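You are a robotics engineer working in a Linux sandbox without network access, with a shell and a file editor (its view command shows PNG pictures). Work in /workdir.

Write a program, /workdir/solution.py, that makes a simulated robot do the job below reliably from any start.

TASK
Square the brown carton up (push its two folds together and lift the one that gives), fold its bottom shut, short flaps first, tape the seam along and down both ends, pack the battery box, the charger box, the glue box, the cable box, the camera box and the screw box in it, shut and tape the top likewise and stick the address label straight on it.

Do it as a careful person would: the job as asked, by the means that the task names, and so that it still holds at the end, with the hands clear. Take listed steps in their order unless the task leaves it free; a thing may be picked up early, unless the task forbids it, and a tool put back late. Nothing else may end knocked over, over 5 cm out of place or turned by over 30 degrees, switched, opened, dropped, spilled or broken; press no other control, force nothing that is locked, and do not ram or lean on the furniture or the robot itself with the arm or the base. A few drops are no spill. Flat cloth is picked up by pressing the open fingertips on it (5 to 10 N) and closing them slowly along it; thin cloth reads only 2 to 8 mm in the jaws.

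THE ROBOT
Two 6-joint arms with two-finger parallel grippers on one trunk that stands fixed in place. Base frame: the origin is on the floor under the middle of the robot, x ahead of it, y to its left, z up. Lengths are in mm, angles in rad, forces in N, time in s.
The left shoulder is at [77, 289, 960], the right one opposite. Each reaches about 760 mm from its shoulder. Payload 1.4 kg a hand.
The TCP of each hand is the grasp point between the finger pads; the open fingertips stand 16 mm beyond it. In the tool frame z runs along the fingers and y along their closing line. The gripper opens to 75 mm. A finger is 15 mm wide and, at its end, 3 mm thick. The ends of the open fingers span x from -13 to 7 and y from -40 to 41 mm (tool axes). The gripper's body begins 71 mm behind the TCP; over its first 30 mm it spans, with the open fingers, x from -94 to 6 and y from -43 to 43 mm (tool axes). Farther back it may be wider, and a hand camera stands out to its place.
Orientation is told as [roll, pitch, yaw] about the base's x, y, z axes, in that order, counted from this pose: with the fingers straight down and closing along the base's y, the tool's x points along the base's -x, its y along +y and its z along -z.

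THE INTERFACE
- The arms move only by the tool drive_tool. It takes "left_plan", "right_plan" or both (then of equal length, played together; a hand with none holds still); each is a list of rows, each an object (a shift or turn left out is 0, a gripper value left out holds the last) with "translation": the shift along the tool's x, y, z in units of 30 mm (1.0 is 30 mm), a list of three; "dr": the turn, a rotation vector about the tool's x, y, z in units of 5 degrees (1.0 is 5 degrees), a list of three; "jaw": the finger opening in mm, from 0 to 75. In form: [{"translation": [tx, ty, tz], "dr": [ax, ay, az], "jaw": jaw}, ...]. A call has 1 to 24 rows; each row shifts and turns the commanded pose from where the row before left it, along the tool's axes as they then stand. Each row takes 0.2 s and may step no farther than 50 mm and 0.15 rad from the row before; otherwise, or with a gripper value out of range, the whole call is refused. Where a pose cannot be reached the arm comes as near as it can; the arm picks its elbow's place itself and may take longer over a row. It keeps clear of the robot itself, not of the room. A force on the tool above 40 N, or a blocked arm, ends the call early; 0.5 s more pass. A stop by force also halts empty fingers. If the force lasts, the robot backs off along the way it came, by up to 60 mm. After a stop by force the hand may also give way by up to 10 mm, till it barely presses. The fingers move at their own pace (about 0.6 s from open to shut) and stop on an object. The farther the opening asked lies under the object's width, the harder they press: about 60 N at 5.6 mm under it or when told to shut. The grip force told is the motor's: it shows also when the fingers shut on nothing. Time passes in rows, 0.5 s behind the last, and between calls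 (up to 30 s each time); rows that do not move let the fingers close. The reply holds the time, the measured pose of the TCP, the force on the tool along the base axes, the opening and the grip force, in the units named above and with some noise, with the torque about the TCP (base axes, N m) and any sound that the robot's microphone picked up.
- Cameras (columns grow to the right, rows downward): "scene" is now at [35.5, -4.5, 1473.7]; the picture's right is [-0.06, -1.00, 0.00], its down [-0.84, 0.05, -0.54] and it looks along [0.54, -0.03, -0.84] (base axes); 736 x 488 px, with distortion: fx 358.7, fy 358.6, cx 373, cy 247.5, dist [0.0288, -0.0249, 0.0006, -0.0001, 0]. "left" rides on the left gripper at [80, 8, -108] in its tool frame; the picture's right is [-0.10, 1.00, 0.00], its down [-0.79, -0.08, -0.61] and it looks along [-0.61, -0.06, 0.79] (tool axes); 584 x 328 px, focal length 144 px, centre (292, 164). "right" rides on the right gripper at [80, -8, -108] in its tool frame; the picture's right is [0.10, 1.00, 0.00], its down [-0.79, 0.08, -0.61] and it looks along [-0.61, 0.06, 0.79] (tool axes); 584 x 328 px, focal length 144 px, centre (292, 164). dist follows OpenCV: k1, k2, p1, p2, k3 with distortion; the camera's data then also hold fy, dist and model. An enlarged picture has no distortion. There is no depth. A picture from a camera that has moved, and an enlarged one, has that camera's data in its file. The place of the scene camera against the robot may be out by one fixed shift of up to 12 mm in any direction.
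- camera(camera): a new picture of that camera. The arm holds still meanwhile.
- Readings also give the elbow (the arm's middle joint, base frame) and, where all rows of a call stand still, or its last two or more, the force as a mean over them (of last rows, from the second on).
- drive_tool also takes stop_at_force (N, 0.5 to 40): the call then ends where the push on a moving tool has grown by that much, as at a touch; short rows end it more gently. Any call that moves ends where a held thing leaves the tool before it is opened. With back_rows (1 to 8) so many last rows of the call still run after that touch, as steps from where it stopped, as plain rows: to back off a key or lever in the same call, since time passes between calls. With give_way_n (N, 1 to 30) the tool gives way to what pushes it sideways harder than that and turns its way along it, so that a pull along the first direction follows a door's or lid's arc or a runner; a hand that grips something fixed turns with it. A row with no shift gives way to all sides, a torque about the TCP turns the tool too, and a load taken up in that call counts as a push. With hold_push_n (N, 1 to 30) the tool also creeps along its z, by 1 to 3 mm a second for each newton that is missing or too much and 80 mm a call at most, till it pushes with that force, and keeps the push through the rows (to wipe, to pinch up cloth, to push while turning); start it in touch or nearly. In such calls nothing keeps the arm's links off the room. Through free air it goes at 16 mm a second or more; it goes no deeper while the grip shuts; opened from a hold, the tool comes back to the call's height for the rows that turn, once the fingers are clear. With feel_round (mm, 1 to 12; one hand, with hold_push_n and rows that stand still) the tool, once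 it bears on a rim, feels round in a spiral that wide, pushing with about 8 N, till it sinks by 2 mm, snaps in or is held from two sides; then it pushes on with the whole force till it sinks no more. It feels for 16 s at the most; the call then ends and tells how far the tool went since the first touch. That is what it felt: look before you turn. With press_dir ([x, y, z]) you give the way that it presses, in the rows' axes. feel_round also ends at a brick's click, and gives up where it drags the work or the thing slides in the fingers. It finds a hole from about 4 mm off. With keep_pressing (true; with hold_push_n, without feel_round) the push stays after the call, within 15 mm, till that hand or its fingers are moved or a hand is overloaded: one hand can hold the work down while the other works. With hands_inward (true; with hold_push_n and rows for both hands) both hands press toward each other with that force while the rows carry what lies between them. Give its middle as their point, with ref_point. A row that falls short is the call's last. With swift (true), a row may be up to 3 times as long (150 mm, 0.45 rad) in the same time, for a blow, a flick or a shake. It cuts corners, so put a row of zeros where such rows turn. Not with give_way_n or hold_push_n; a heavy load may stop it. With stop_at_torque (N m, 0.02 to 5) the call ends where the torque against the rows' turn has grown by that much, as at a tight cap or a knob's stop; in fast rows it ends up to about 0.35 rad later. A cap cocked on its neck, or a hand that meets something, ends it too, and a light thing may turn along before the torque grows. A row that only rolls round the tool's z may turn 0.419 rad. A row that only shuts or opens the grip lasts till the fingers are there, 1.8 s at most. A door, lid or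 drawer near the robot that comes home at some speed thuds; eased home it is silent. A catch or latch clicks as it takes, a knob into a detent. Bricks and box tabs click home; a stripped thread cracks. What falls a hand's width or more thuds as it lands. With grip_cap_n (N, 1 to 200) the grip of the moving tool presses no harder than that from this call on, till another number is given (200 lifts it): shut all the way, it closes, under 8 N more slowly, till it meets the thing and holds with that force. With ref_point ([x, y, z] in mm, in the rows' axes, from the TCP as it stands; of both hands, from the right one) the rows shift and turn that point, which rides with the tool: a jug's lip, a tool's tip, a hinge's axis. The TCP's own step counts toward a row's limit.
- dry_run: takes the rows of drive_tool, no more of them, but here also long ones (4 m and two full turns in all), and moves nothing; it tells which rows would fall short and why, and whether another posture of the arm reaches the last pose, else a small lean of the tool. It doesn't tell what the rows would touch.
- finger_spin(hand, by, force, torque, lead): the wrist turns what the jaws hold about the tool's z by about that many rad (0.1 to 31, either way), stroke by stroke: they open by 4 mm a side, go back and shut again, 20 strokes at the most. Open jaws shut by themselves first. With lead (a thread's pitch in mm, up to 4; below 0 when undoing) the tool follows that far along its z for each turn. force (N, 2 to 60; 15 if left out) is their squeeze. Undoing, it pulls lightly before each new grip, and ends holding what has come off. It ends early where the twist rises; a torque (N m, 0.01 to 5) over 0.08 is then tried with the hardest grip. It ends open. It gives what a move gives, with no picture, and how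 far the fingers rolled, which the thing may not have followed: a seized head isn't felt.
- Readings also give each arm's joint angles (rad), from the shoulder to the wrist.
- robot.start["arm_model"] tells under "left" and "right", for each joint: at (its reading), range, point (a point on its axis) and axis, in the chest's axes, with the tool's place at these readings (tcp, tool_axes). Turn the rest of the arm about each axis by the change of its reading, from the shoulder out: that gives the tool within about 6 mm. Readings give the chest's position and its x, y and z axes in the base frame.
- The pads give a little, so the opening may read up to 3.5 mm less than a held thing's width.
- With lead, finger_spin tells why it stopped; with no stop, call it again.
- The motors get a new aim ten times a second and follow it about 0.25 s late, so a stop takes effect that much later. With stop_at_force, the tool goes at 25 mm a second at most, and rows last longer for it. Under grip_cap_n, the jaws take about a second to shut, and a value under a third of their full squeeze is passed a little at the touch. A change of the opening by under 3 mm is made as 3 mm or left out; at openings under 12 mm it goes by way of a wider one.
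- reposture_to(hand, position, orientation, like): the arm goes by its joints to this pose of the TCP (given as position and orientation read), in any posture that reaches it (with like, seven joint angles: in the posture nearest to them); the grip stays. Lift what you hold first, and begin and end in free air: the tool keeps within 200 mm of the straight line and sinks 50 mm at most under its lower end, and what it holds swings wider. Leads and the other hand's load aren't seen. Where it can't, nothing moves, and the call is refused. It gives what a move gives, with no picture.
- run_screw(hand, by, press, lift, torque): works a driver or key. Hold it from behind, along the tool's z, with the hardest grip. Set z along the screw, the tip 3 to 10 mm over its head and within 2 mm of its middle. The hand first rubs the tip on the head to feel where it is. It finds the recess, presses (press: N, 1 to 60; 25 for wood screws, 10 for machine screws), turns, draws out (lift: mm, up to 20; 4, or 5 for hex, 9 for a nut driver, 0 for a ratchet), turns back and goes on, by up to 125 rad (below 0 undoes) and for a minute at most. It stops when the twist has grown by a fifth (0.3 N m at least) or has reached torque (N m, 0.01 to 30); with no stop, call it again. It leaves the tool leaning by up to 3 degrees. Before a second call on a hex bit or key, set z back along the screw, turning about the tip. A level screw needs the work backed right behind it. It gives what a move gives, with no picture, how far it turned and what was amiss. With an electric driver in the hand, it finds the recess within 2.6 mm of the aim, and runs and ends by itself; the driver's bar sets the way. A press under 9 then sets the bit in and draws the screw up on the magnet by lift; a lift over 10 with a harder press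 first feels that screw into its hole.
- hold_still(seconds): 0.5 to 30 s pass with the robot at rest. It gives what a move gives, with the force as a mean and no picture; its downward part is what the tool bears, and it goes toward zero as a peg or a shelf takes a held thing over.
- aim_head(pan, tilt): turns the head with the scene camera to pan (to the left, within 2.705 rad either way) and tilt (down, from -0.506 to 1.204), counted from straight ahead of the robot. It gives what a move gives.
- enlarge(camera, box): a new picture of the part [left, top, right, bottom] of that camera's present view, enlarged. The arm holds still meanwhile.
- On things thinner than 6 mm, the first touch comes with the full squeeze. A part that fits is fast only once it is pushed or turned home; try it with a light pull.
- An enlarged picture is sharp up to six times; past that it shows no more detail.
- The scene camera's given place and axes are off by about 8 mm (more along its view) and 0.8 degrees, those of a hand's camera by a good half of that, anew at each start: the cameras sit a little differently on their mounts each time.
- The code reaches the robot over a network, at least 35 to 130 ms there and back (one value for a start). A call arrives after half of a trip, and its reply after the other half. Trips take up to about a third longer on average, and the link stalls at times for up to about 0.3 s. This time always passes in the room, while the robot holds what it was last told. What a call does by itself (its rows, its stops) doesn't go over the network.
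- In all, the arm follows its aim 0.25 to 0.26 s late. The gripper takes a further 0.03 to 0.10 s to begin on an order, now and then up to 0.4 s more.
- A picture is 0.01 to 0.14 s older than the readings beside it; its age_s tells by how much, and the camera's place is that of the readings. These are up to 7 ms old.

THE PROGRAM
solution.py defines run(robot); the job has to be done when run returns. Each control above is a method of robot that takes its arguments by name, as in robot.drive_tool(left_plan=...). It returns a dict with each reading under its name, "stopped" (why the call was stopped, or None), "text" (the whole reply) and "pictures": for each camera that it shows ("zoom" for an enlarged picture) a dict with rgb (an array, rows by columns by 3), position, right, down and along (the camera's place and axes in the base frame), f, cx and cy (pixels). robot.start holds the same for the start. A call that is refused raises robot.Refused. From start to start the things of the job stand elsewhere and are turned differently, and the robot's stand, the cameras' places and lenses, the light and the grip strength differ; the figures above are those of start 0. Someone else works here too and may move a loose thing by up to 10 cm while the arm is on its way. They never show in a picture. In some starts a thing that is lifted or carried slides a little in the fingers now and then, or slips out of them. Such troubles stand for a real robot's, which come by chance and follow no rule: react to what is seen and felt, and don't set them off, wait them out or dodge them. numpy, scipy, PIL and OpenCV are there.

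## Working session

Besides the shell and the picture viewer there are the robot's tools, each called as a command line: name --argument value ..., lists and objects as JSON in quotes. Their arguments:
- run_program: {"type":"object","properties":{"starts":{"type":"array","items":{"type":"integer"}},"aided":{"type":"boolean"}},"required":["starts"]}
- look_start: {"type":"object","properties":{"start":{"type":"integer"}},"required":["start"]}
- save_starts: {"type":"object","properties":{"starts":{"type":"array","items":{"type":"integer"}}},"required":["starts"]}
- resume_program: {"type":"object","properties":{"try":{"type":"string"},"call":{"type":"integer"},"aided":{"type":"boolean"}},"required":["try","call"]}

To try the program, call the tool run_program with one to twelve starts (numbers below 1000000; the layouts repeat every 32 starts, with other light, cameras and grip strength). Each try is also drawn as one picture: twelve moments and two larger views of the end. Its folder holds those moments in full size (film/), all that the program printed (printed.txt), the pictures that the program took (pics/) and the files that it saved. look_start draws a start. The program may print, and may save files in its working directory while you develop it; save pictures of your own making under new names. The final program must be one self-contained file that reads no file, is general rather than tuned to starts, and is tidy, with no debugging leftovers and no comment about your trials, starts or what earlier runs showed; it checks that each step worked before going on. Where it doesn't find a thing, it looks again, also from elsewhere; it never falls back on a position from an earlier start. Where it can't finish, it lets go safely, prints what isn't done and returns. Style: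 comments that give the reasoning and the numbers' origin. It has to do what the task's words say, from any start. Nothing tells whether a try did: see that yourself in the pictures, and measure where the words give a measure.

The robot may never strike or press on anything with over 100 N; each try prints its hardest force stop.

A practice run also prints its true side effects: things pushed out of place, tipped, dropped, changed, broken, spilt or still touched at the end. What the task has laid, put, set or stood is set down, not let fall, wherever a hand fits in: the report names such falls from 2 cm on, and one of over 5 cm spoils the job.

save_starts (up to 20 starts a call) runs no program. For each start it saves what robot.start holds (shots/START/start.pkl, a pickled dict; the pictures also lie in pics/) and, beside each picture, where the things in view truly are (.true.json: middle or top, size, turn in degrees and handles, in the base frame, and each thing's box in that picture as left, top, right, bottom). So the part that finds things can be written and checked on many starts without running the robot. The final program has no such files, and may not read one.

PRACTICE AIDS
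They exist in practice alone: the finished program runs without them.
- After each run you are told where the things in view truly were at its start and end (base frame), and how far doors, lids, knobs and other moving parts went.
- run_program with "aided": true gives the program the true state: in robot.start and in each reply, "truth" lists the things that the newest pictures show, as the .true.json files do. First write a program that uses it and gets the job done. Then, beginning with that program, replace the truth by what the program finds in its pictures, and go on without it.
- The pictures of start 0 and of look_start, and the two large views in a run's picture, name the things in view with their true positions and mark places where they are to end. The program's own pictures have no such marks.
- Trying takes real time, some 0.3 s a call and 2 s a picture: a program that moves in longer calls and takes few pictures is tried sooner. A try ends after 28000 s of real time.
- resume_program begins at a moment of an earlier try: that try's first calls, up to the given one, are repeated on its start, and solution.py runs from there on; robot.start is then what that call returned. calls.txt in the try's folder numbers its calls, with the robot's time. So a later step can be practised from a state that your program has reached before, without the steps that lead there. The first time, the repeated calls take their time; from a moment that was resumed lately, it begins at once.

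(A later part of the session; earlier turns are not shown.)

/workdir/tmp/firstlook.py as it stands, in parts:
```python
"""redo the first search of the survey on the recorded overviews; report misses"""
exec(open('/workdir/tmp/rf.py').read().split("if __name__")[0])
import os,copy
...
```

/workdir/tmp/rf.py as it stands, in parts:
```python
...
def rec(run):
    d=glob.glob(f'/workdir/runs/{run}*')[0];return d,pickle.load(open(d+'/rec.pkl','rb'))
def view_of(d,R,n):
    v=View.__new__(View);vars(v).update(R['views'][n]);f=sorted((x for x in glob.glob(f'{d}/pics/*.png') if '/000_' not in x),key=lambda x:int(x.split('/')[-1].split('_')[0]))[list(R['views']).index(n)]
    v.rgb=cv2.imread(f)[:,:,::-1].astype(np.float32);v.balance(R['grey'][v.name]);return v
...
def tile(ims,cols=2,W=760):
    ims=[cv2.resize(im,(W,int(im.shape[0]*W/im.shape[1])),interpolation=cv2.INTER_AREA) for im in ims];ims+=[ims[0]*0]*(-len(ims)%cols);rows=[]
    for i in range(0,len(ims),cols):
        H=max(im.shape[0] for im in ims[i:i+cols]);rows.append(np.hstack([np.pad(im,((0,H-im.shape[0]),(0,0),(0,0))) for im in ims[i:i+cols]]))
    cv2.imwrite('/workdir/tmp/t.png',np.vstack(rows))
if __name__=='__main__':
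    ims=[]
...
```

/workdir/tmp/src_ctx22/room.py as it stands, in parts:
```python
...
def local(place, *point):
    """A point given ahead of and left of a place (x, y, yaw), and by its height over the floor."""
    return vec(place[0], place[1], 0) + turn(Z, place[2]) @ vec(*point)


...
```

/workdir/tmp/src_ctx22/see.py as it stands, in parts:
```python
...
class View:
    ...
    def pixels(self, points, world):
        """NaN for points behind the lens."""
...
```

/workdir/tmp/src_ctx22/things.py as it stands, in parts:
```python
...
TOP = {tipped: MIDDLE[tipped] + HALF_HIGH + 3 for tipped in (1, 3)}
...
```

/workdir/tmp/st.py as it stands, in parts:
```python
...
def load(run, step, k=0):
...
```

```bash
cd /workdir && cat src/bot.py; grep -n 'EXC\|=====' runs/131_start1082/log.txt | head; sed -n 236,262p runs/131_start1082/log.txt | cut -c1-170
```

```text
class Failed(Exception):
    """A step could not be done; the text says which."""


def blend(a, b, t):
    return a[0] + (b[0] - a[0]) * t, a[1] @ from_rotvec(rotvec(a[1].T @ b[1]) * t)


def apart(a, b):
    """Distance (mm) and angle (degrees) between two poses."""
    return float(np.linalg.norm(a[0] - b[0])), math.degrees(np.linalg.norm(rotvec(a[1].T @ b[1])))


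# Each joint is a spring (N m per rad) with dry friction (the lag in rad at which it starts to move).
STIFFNESS = vec(80, 80, 80, 10, 10, 10)
EMPTY = np.zeros((0, 4))
TRIM_LIMIT = vec(20, 30, 30, 60, 60, 60) / 1000


def stiction(q):
    """The shoulder's friction grows with the load, that is with how far out the wrist is."""
    out = UPPER * math.sin(q[1]) + FORE * math.sin(q[1] + q[2] - FORE_BEND)
    return vec(4.5, 3.5 + 0.029 * abs(out), 9, 10, 9, 8) / 1000


class Arm:
    """One arm's wanted pose, and the command that makes the soft joints arrive there."""

    def __init__(self, hand, reply):
        self.hand = hand
        self.push = np.zeros(3)
        self.load = (0.0, np.zeros(3))
        self.point, self.carried = TIP, EMPTY
        self.zero, self.base = np.zeros(6), np.zeros(3)
        # Both grow more careful when the robot objects.
        self.longest_lead, self.off_the_stand = 78.0, 0.0
        self.restart(reply)

    def place(self, q):
        """Where the tool truly is at these joint readings."""
        p, R = pose_for(self.hand, q + self.zero)
        return p + self.base, R

    def joints(self, p, R):
        """The joint readings at which the tool truly has this pose."""
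        q = joints_for(self.hand, p - self.base, R)
        return None if q is None else q - self.zero

    def calibrate(self, error):
        self.zero, self.base = np.radians(error[:6]), error[6:].copy()
        self.goal = self.place(self.q)

    def restart(self, reply):
        self.sent = read_pose(reply, self.hand)
        self.q = read_joints(reply, self.hand)
        self.goal = self.place(self.q)
        self.drag, self.trim, self.push = np.zeros(6), np.zeros((2, 6)), np.zeros(3)

    def lever(self, q, point):
        """Joint torques per newton along x, y and z at this point of the tool frame."""
        J = jacobian(self.hand, q)
        return J[:3].T + np.cross(J[3:].T, pose_for(self.hand, q)[1] @ point / 1000)

    def bend(self, q, push):
        """How far each joint's spring is wound up by the load and by a push at the working point. The robot takes an
        arm for blocked that stays 0.25 rad or 100 mm behind its command, so the push is kept a good way below that."""
        wound = self.lever(q, self.load[1])[:, 2] * self.load[0] / STIFFNESS if self.load[0] else np.zeros(6)
        if np.any(push):
            pushing = self.lever(q, self.point) @ push / STIFFNESS
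            wound += pushing / max(1, np.abs(pushing).max() / 0.18, apart(pose_for(self.hand, q), pose_for(self.hand, q + pushing))[0] / self.longest_lead)
        return wound

    def lead(self):
        """How far each joint's command runs ahead for friction; trim corrects it for either way."""
        return self.drag * stiction(self.q) + (self.trim[0] * (1 - self.drag) + self.trim[1] * (1 + self.drag)) / 2

    def command(self, pose, push):
        q = self.joints(*pose)
        if q is None:
            raise Failed(f"the {self.hand} hand cannot reach {np.round(pose[0])}")
        self.drag = np.clip(self.drag + (q - self.q) / 0.003, -1, 1)
        self.goal, self.q, self.push = pose, q, push
        # The robot refuses a command that comes too near its stand; the push is then made weaker.
        for share in (1, 0.8, 0.6, 0.4):
            command = pose_for(self.hand, np.clip(q + self.lead() + self.bend(q, share * push), LOW + 0.004, HIGH - 0.004))
            if not np.any(push) or gap_to_stand(self.hand, command) > 2:
                break
        return command


class Arms:
    """Both arms, driven through absolute poses (position, orientation matrix) in the base frame."""

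    def __init__(self, robot):
        self.robot = robot
        self.reply = robot.start
        self.arm = {h: Arm(h, robot.start) for h in HANDS}
        self.waiting = None
        # The robot keeps its arms so much farther apart than their balls need; more is allowed for once it objects.
        self.elbow_room = 25.0

    def start_afresh(self):
        """The rows count from the commanded pose, which a stop leaves only roughly known. A move by the joints to
        where the hand is (a little off, if that is too near the robot's stand) makes it known again."""
        for hand, arm in self.arm.items():
            p, R = read_pose(self.reply, hand)
            for away in (0, 15, 40):
                with contextlib.suppress(self.robot.Refused):
                    self.reply = self.robot.reposture_to(hand=hand, position=(p + away * unit(X + Z)).tolist(),
                                                         orientation=self.reply[hand + "_orientation"], like=self.reply[hand + "_joint angles"])
                    p = p + away * unit(X + Z)
                    break
            arm.restart(self.reply)
            arm.sent = p, R

    def pose(self, hand):
        return self.arm[hand].place(read_joints(self.reply, hand))

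    def goal(self, hand):
        return self.arm[hand].goal

    def width(self, hand):
        return float(self.reply[hand + "_width"])

    def lag(self, hand):
        """How far the working point is short of its goal."""
        return self.spot(hand, self.goal(hand)) - self.spot(hand)

    def play(self, paths, jaw=None, push=None, **options):
        """One pose a row for each hand, while the push (N) ramps to the given one."""
        count = len(next(iter(paths.values())))
        ramps = {h: (self.arm[h].push, np.array((push or {}).get(h, self.arm[h].push), float)) for h in paths}
        commands = self.waiting or [{h: self.arm[h].sent for h in paths}]
        for i in range(count):
            a = commands[-1]
            b = {h: self.arm[h].command(paths[h][i], f0 + (f1 - f0) * (i + 1) / count) for h, (f0, f1) in ramps.items()}
            # A row may be 50 mm and 8.6 degrees at most.
            n = max(1, *(math.ceil(max(d / 48, t / 8.4)) for d, t in (apart(a[h], b[h]) for h in paths)))
            commands += [{h: blend(a[h], b[h], (k + 1) / n) for h in paths} for k in range(n)]
        if not self.waiting:
            self.send_all(commands, jaw or {}, options)

    @contextlib.contextmanager
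    def without_pause(self):
        """The moves of both hands that are made within are sent together."""
        commands = self.waiting = [both(lambda hand: self.arm[hand].sent)]
        try:
            yield
        finally:
            self.waiting = None
        self.send_all(commands, {}, {})

    def send_all(self, commands, jaw, options):
        for first in range(0, len(commands) - 1, 24):
            self.send(commands[first:first + 25], jaw, options)

    def send(self, commands, jaw, options):
        """One call, from the first of these commands through the others."""
        plans = {}
        for hand in commands[0]:
            steps = [compose(inverse(a[hand]), b[hand]) for a, b in zip(commands, commands[1:])]
            plans[hand + "_plan"] = [{"translation": (p / 30).tolist(), "dr": (np.degrees(rotvec(R)) / 5).tolist()} for p, R in steps]
            if hand in jaw:
                plans[hand + "_plan"][0]["jaw"] = float(jaw[hand])
            self.arm[hand].sent = commands[-1][hand]
        self.reply = self.robot.drive_tool(**plans, **options)
        trouble = self.reply["stopped"] or " ".join(str(value) for key, value in self.reply.items() if "out of reach" in key)
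        if trouble:
            for hand in commands[0]:
                if "blocked" in trouble and hand in trouble:
                    self.arm[hand].longest_lead -= 5
                if "robot's body" in trouble:
                    self.arm[hand].off_the_stand = 8.0
            if "other arm" in trouble:
                self.elbow_room = 40.0
            self.start_afresh()
            raise Failed(f"a move was cut short ({trouble})")

    def follow(self, ways, step=30.0, swing=7.0, rows=1, **options):
        """Go straight from pose to pose, at most step mm and swing degrees a row; hands keep in step."""
        paths = {h: [] for h in ways}
        last = {h: self.goal(h) for h in ways}
        for i in range(len(next(iter(ways.values())))):
            n = max(rows, *(math.ceil(max(d / step, t / swing) - 1e-6) for d, t in (apart(last[h], w[i]) for h, w in ways.items())))
            for h, w in ways.items():
                paths[h] += [blend(last[h], w[i], (k + 1) / n) for k in range(n)]
                last[h] = w[i]
        self.play(paths, **options)

    def line(self, hand, pose, jaw=None, push=None, **options):
        self.follow({hand: [pose]}, jaw=None if jaw is None else {hand: jaw},
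                    push=None if push is None else {hand: push}, **options)

    def together(self, pose_of, push_of=None, **options):
        """Both hands go straight to their poses; pose and push are functions of the hand."""
        self.follow(both(lambda hand: [pose_of(hand)]), push=push_of and both(push_of), **options)

    def shift(self, hand, by, **options):
        self.line(hand, shifted(self.goal(hand), by), **options)

    def arc(self, hand, stops, pace=1.0):
        """The poses, a row apart, as the joints turn evenly from one of these joint readings to the next."""
        path = []
        for a, b in zip(stops, stops[1:]):
            for n in itertools.count(max(1, int(np.abs(b - a).max() / 0.15))):
                leg = [self.arm[hand].place(a + (b - a) * k / n) for k in range(n + 1)]
                if all(d < 38 * pace and t < 7.2 * pace for d, t in map(apart, leg, leg[1:])):
                    break
            path += leg[1:]
        return path

    def settle(self, *hands, within=1.5, tries=4):
        """In free air: lead each joint on by what it still lacks."""
        for _ in range(tries):
            off = [h for h in hands if np.any(np.array(apart(self.pose(h), self.goal(h))) > (within, max(0.6, within / 2)))]
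            if not off:
                return
            for hand in off:
                arm = self.arm[hand]
                lack = arm.q - read_joints(self.reply, hand)
                lack[np.abs(lack) < (0.0015, 0.0015, 0.0015, 0.003, 0.003, 0.005)] = 0
                arm.trim = np.clip(arm.trim + lack * np.array([arm.drag < -0.9, arm.drag > 0.9]), -TRIM_LIMIT, TRIM_LIMIT)
                arm.drag = np.where(lack != 0, np.sign(lack), arm.drag)
            self.play({h: [self.goal(h)] for h in off})

    def spot(self, hand, pose=None):
        """Where the working point (fingertip, roller) is, now or at the given pose."""
        p, R = pose or self.pose(hand)
        return p + R @ self.arm[hand].point

    def bear(self, hand, pose, push, **options):
        """Press down on something. The goal then goes to the height at which the hand has come to rest, so that it
        presses with just that push."""
        self.line(hand, pose, push=push, **options)
        for _ in range(2):
            self.shift(hand, -np.clip(self.lag(hand)[2], -8, 8) * Z, rows=2)

    def hold(self, seconds):
        self.reply = self.robot.hold_still(seconds=seconds)

    def grip(self, hand, jaw, **options):
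        self.play({hand: [self.goal(hand)]}, jaw={hand: jaw}, **options)
        return self.width(hand)
1:[  0    0] ===== look round
51:[ 48   87] ===== make room
64:[ 59  106]    EXC take Failed('a move was cut short (stopped in row 5 (left hand): the held thing left the tool; the commanded pose is now the measured one)')
65:[ 59  106]   EXC park Failed('a move was cut short (stopped in row 5 (left hand): the held thing left the tool; the commanded pose is now the measured one)')
66:[ 59  106]  EXC make_room Failed('a move was cut short (stopped in row 5 (left hand): the held thing left the tool; the commanded pose is now the measured one)')
177:[137  236] ===== square the carton up
229:[181  326]  EXC square_once Failed('a move was cut short (stopped in row 3 (left hand): the force on the tool passed its limit at 40 N (the readings are from after the stop); the commanded pose is now the measured one)')
246:[191  344] ===== turn its bottom up
273:[210  383] ===== fold the bottom flaps
317:[253  485] ===== tape the bottom
[187  343] m13 r:[ 151 -543  983] lag[0 0 1] P[0 0 0] w0 
[188  343] FIT carton 0.27 [188] [ 460.4 -143.    -7.8   41.5    0.     0.     0.     0.     0.     0.     0.     0.     0. ] | true 
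[188  343] FIT carton 0.38 [188] [ 460.2 -144.1   -8.1   63.7    0.     0.     0.     0.     0.     0.     0.     0.     0. ] | true 
[188  343] FIT carton 0.31 [188] [ 461.1 -141.9   -7.    17.3    0.     0.     0.     0.     0.     0.     0.     0.     0. ] | true 
[188  343] FIT carton 0.38 [188] [ 460.9 -141.2   -6.8    3.4    0.     0.     0.     0.     0.     0.     0.     0.     0. ] | true 
[190  344] FIT carton 0.86 [190] [ 459.5 -143.7   -8.8   84.9    0.     0.     0.     0.     0.     0.     0.     0.     0. ] | true 
[190  344] FIT carton 0.86 [190] [ 459.5 -143.7   -8.8   84.9    0.     0.     0.     0.     0.     0.     0.     0.     0. ] | true 
[190  344] FIT carton 0.86 [190] [ 459.5 -143.7   -8.8   84.9    0.     0.     0.     0.     0.     0.     0.     0.     0. ] | true 
[190  344] FIT carton 0.86 [190] [ 459.5 -143.7   -8.8   84.9    0.     0.     0.     0.     0.     0.     0.     0.     0. ] | true 
[191  344] FIT carton 0.98 [191] [ 459.5 -145.4   -8.5   85.5    0.     0.     0.     0.     0.     0.     0.     0.     0. ] | true 
[191  344] ===== turn its bottom up
[192  344] FIT carton 0.98 [192] [ 459.3 -145.4   -8.6   85.5    0.     0.     0.     0.     0.     0.     0.     0.     0. ] | true 
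[192  344] > carry
[192  344]  > keep_room
[193  344]   FIT battery 1.00 [193] [237.5 373.4 -89.5] | true None
[193  344]   FIT charger 1.00 [193] [306.7 300.2  62.8] | true None
[193  344]   FIT glue 0.92 [193] [337.9 375.2 135.5] | true None
[193  344]   FIT cable 0.99 [193] [237.8 210.2  90.4] | true None
[193  344]   FIT camera 0.92 [193] [499.3 212.4 -54.1] | true None
[193  344]   FIT screw 1.00 [193] [408.  142.7   3.8] | true None
[194  357]  m24 l:[478  16 872] lag[  6  -1 -43] P[0 0 0] w0 
[195  358]  m2 l:[482  15 828] lag[2 1 1] P[0 0 0] w0 
[196  362]  m19 r:[ 435 -307  829] lag[0 1 0] P[0 0 0] w0 
[198  362]  FIT carton 0.60 [197, 198] [ 463.3 -133.    -9.4   81.1    0.     0.     0.     0.     0.     0.     0.     0.     0. ] | true 
[199  363]  m2 l:[485   5 828] lag[1 0 0] P[0 0 0] w0 r:[ 440 -273  829] lag[1 2 0] P[0 0 0] w0 
[200  365]  m3 l:[484  -9 827] lag[ 0 -1  1] P[0 0 0] w0 r:[ 443 -258  829] lag[0 2 0] P[0 0 0] w0 
[201  366]  m4 l:[478 -16 830] lag[ 5  4 -1] P[ -2 -10   0] w0 r:[ 441 -251  829] lag[ 2 -3  0] P[ 2 10  0] w0 
```

```bash
cd /workdir && sed -n 749,819p src/job.py; grep -n '===== stick' -A60 runs/131_start1086/log.txt | cut -c1-150 | head -48
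```

```text
    def take_label(self):
        arms, scene, plan = self.arms, self.scene, self.plan
        self.check_carton()
        self.world["label"] = np.r_[scene.feeder, LABEL_HEIGHT]
        if not scene.locate("label", [scene.look_closer("label")], (8, 8, 3)):
            scene.find("label")
        scene.feeder = self.world["label"][:3]
        if plan.labelling_needs(self.carton[:3])[1] < 0.5:
            self.move_to(plan.choose(places_near(self.carton, range(325, 461, 15), range(-20, -261, -20), range(0, 61, 15)), plan.labelling_needs))
        grasp = plan.label_grasp(self.carton)[0]

        def pose(along, up):
            return label_pose(self.world["label"], along, self.world["label"][3] + up, *grasp)

        def on_feeder():
            return scene.locate("label", [scene.look("left")], (5, 5, 2, 5), play=12)

        scene.go("left", pose(-95, 30), jaw=24)
        if not on_feeder():
            raise Failed("the label is not where it was")
        arms.line("left", pose(-75, 0), step=12)
        arms.settle("left")
        arms.line("left", pose(LABEL_GRIP, 0), step=6)
        arms.settle("left", tries=2)
        # The label will slant as the fingers do: they rise first, amply, so that they do not dig it into the feeder.
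        rise = LABEL_STIFF * cos(grasp[2]) + 5
        arms.line("left", pose(LABEL_GRIP, rise), step=3)
        arms.grip("left", 0)
        arms.follow({"left": [pose(LABEL_GRIP - back, rise + up) for back, up in ((10, 8), (30, 25), (60, 60), (100, 140))]}, step=7)
        if on_feeder():
            raise Failed("the label has stayed on its feeder")
        self.held["left"] = "label", grasp[:2]
        # It hangs down at about 47 degrees.
        hanging = np.array([(21, 0, -22, 38), (50, 0, -51, 38)])
        arms.arm["left"].carried = carried_along(hanging, inverse(label_pose(np.zeros(3), 0, 0, *grasp[:2])))

    def stick_label(self):
        arms, scene = self.arms, self.scene
        if not self.holds("left"):
            self.take_label()
        top, spot, grasp = TOP[3], label_spot(self.carton), self.held["left"][1]
        scene.go("left", label_pose(spot, -11, top + 110, *grasp))
        arms.line("left", label_pose(spot, -11, top + 88, *grasp))
        arms.settle("left")
        # Its far end touches first, and the hand swings down about that.
        arms.follow({"left": [label_pose(spot, along, top + up, *grasp) for along, up in ((-11, 70), (-21, 55), (-31, 35), (-39, 18), (-42, 10))]}, step=6)
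        arms.arm["left"].carried = EMPTY

        def dab(along, across, then=lambda: None):
            arms.line("right", dab_pose(spot, along, across, 12), step=15)
            arms.line("right", dab_pose(spot, along, across), push=-4 * Z, step=4)
            then()
            arms.line("right", dab_pose(spot, along, across, 12), push=0 * Z, step=6)

        def slip_off():
            arms.grip("left", 14)
            arms.line("left", label_pose(spot, -85, top + 11, *grasp), step=5)
            self.forget("left")

        scene.go("right", dab_pose(spot, 42, 0, 40), jaw=0)
        dab(42, 0, slip_off)
        arms.line("left", label_pose(spot, -130, top + 50, *grasp))
        scene.rest("left")
        for along, across in ((0, 0), (-42, 22), (-42, -22), (42, -22), (42, 22)):
            dab(along, across)
        arms.shift("right", 40 * Z)
        self.check_carton()
        self.world["label"] = np.r_[spot, top]
        if not scene.locate("label", [scene.look_closer("carton")]):
            raise Failed("the label is not on the carton")

798:[637 1190] ===== stick the label on
799-[637 1190] > stick_label
800-[637 1190]  > take_label
801-[638 1190]   FIT carton 0.87 [638] [ 437.3 -105.5   43.8   89.5   90.    90.    90.    90.    90.    90.    90.    90.     3. ] | true 
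802-[639 1190]   FIT label 1.00 [639] [556.9 145.3  -0.2 815. ] | true None
803-[640 1196]   m24 l:[501 240 859] lag[-39 -94 -14] P[0 0 0] w24 
804-[641 1198]   m5 l:[460 144 845] lag[2 1 0] P[0 0 0] w24 
805-[642 1198]   FIT label 1.00 [642] [554.  145.6  -0.1 810.5] | true None
806-[643 1199]   m4 l:[479 142 812] lag[ 0  3 -1] P[0 0 0] w24 
807-[644 1200]   m1 l:[480 145 811] lag[-1  1  0] P[0 0 0] w24 
808-[645 1202]   m5 l:[510 147 808] lag[-1 -1  2] P[0 0 0] w24 
809-[646 1203]   m1 l:[511 141 814] lag[-2  4 -3] P[0 0 0] w24 
810-[647 1204]   m1 l:[507 149 808] lag[ 2 -4  3] P[0 0 0] w24 
811-[648 1205]   m5 l:[507 150 822] lag[ 2 -4  3] P[0 0 0] w24 
812-[649 1206]   m1 l:[506 150 821] lag[ 3 -4  4] P[0 0 0] w0 
813-[650 1212]   m24 l:[414 147 950] lag[-5 -2 15] P[0 0 0] w0 
814-[651 1213]   m2 l:[407 149 960] lag[ 2 -3  4] P[0 0 0] w0 
815-[652 1213]   FIT label 1.00 [652] [553.6 147.4   0.  811. ] | true None
816-[652 1213]   EXC take_label Failed('the label has stayed on its feeder')
817-[652 1213]  EXC stick_label Failed('the label has stayed on its feeder')
818-[652 1213] > back_off
819-[653 1214]  m3 l:[407 149 961] lag[ 0  0 -1] P[0 0 0] w0 r:[ 150 -547  990] lag[ 1  2 -2] P[0 0 0] w0 
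820-[654 1216]  m5 l:[ 373  151 1002] lag[ 1 -2  6] P[0 0 0] w0 
821-[655 1216]  m1 r:[ 150 -547  990] lag[ 1  2 -2] P[0 0 0] w0 
822-[655 1216] > stick_label
823-[655 1216]  > take_label
824-[656 1222]   m24 l:[201 540 971] lag[-49   3  13] P[0 0 0] w0 
825-[657 1223]   m3 l:[152 539 984] lag[0 3 0] P[0 0 0] w0 
826-[658 1223]   FIT carton 0.88 [658] [ 437.3 -105.4   43.8   89.5   90.    90.    90.    90.    90.    90.    90.    90.     3. ] | true 
827-[659 1223]   FIT label 1.00 [659] [556.9 145.3  -0.2 815. ] | true None
828-[660 1229]   m24 l:[506 265 858] lag[ -44 -119  -13] P[0 0 0] w24 
829-[661 1231]   m6 l:[459 145 845] lag[3 1 0] P[0 0 0] w24 
830-[662 1231]   FIT label 1.00 [662] [554.2 145.9  -0.  810.3] | true None
831-[663 1233]   m4 l:[478 142 810] lag[1 4 0] P[0 0 0] w24 
832-[664 1234]   m1 l:[480 146 811] lag[-1  0 -1] P[0 0 0] w24 
833-[665 1235]   m5 l:[511 146 812] lag[-2  0 -2] P[0 0 0] w24 
834-[666 1236]   m1 l:[509 143 810] lag[1 2 1] P[0 0 0] w24 
835-[667 1237]   m1 l:[509 146 809] lag[1 0 1] P[0 0 0] w24 
836-[668 1238]   m5 l:[509 147 822] lag[ 1 -2  2] P[0 0 0] w24 
837-[669 1239]   m1 l:[508 148 822] lag[ 1 -2  2] P[0 0 0] w0 
838-[670 1245]   m24 l:[414 148 948] lag[-4 -2 16] P[0 0 0] w0 
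839-[671 1246]   m2 l:[408 148 961] lag[ 1 -2  3] P[0 0 0] w0 
840-[672 1246]   FIT label 0.31 [672] [563.5 145.    0.1 821.2] | true None
841-[673 1249]  m13 l:[ 397 -129  954] lag[3 3 2] P[0 0 0] w0 
842-[674 1250]  m1 l:[ 397 -129  934] lag[2 2 1] P[0 0 0] w0 
843-[675 1251]  m1 l:[ 398 -127  934] lag[2 1 1] P[0 0 0] w0 
844-[676 1252]  m1 l:[ 398 -128  933] lag[2 1 1] P[0 0 0] w0 
845-[677 1252]  m1 l:[ 400 -126  935] lag[-1  0 -1] P[0 0 0] w0 
```

```bash
cd /workdir && cat > tmp/ends.py <<'EOF'
"""ends.py RUN: the last scene views of each try (label check), cropped round the carton"""
exec(open('/workdir/tmp/rf.py').read().split("if __name__")[0])
ims=[]
for d in sorted(glob.glob(f'/workdir/runs/{sys.argv[1]}_*')):
    R=pickle.load(open(d+'/rec.pkl','rb'));f=[f for f in R['fits'] if f[3]==['label']][-1]
    v=view_of(d,R,f[2][0]);im=v.rgb[:,:,::-1].astype(np.uint8).copy();cv2.putText(im,d[-4:],(5,40),0,1.3,(0,255,255),3);ims.append(im)
tile(ims,4,380)
EOF
python3 -W ignore tmp/ends.py 131
```

```text
(no output)
```

View /workdir/tmp/t.png

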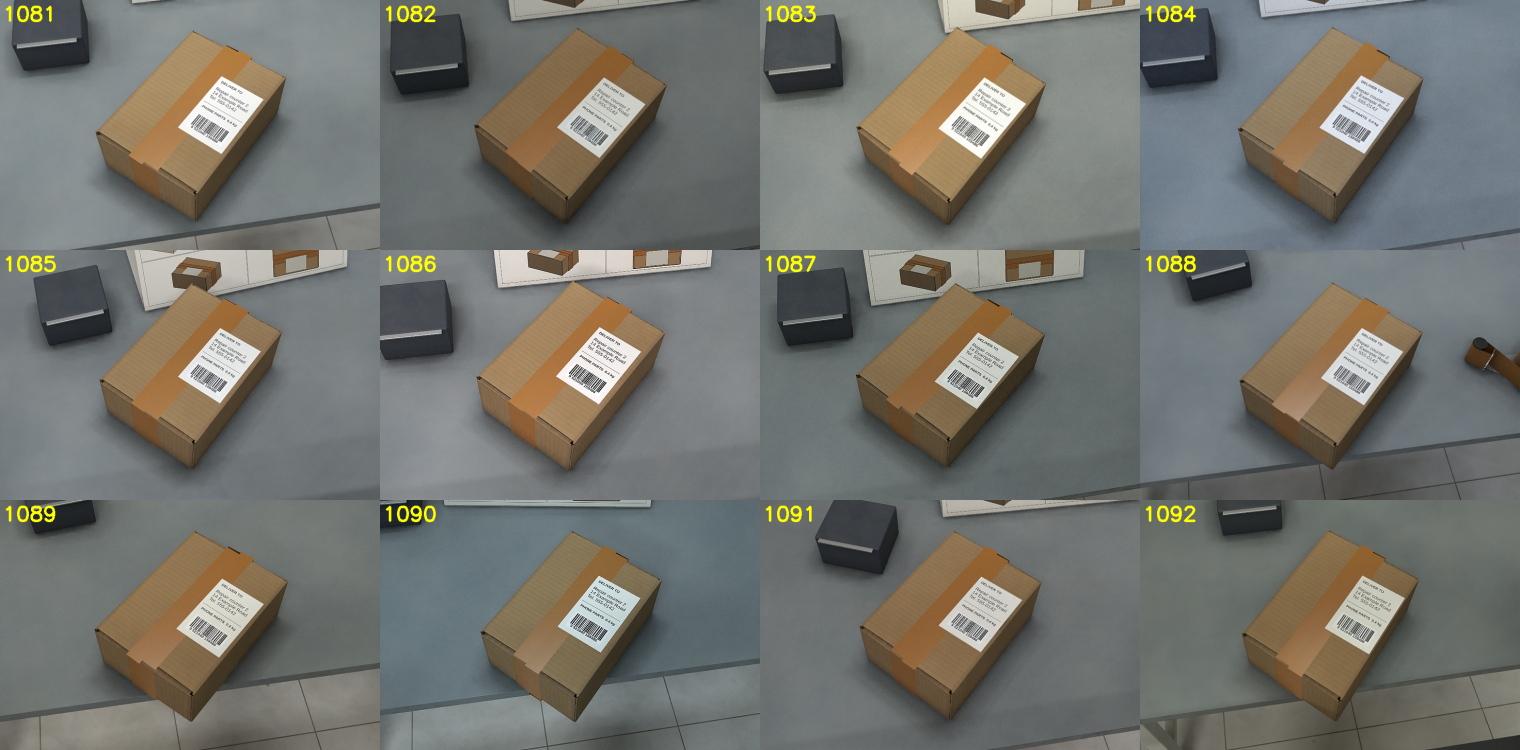

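```bash
cd /workdir && cat > tmp/x.py <<'EOF'
exec(open('/workdir/tmp/rf.py').read().split("if __name__")[0])
ims=[]
for s in (1084,1087,1089,1086):
    d,R=rec(f'131_start{s}');f=[f for f in R['fits'] if f[3]==['label']][-1];v=view_of(d,R,f[2][0]);w=f[7]
    c=v.pixels(local(w['carton'],0,-120,TOP[3]),w).astype(int);ims.append(v.rgb[max(c[1]-50,0):c[1]+50,c[0]-75:c[0]+75,::-1].astype(np.uint8))
for s in (1084,1087,1089,1086):
    d,R=rec(f'131_start{s}');n=[n for n,v in R['views'].items() if v['name']=='right'][-2:]
    st=[x[0] for x in R['states'] if x[1].startswith('stick')][0];n=[n for n,v in R['views'].items() if v['name']=='right' and n<=st][-1]
    v=view_of(d,R,n);w=[f for f in R['fits'] if f[0]<=n][-1][7];c=v.pixels(local(w['carton'],0,-123,TOP[3]-25),w).astype(int);ims.append(v.rgb[max(c[1]-60,0):c[1]+60,c[0]-90:c[0]+90,::-1].astype(np.uint8))
tile([cv2.resize(i,None,fx=4,fy=4,interpolation=cv2.INTER_CUBIC) for i in ims],4,380)
EOF
python3 -W ignore tmp/x.py
```

```text
(no output)
```

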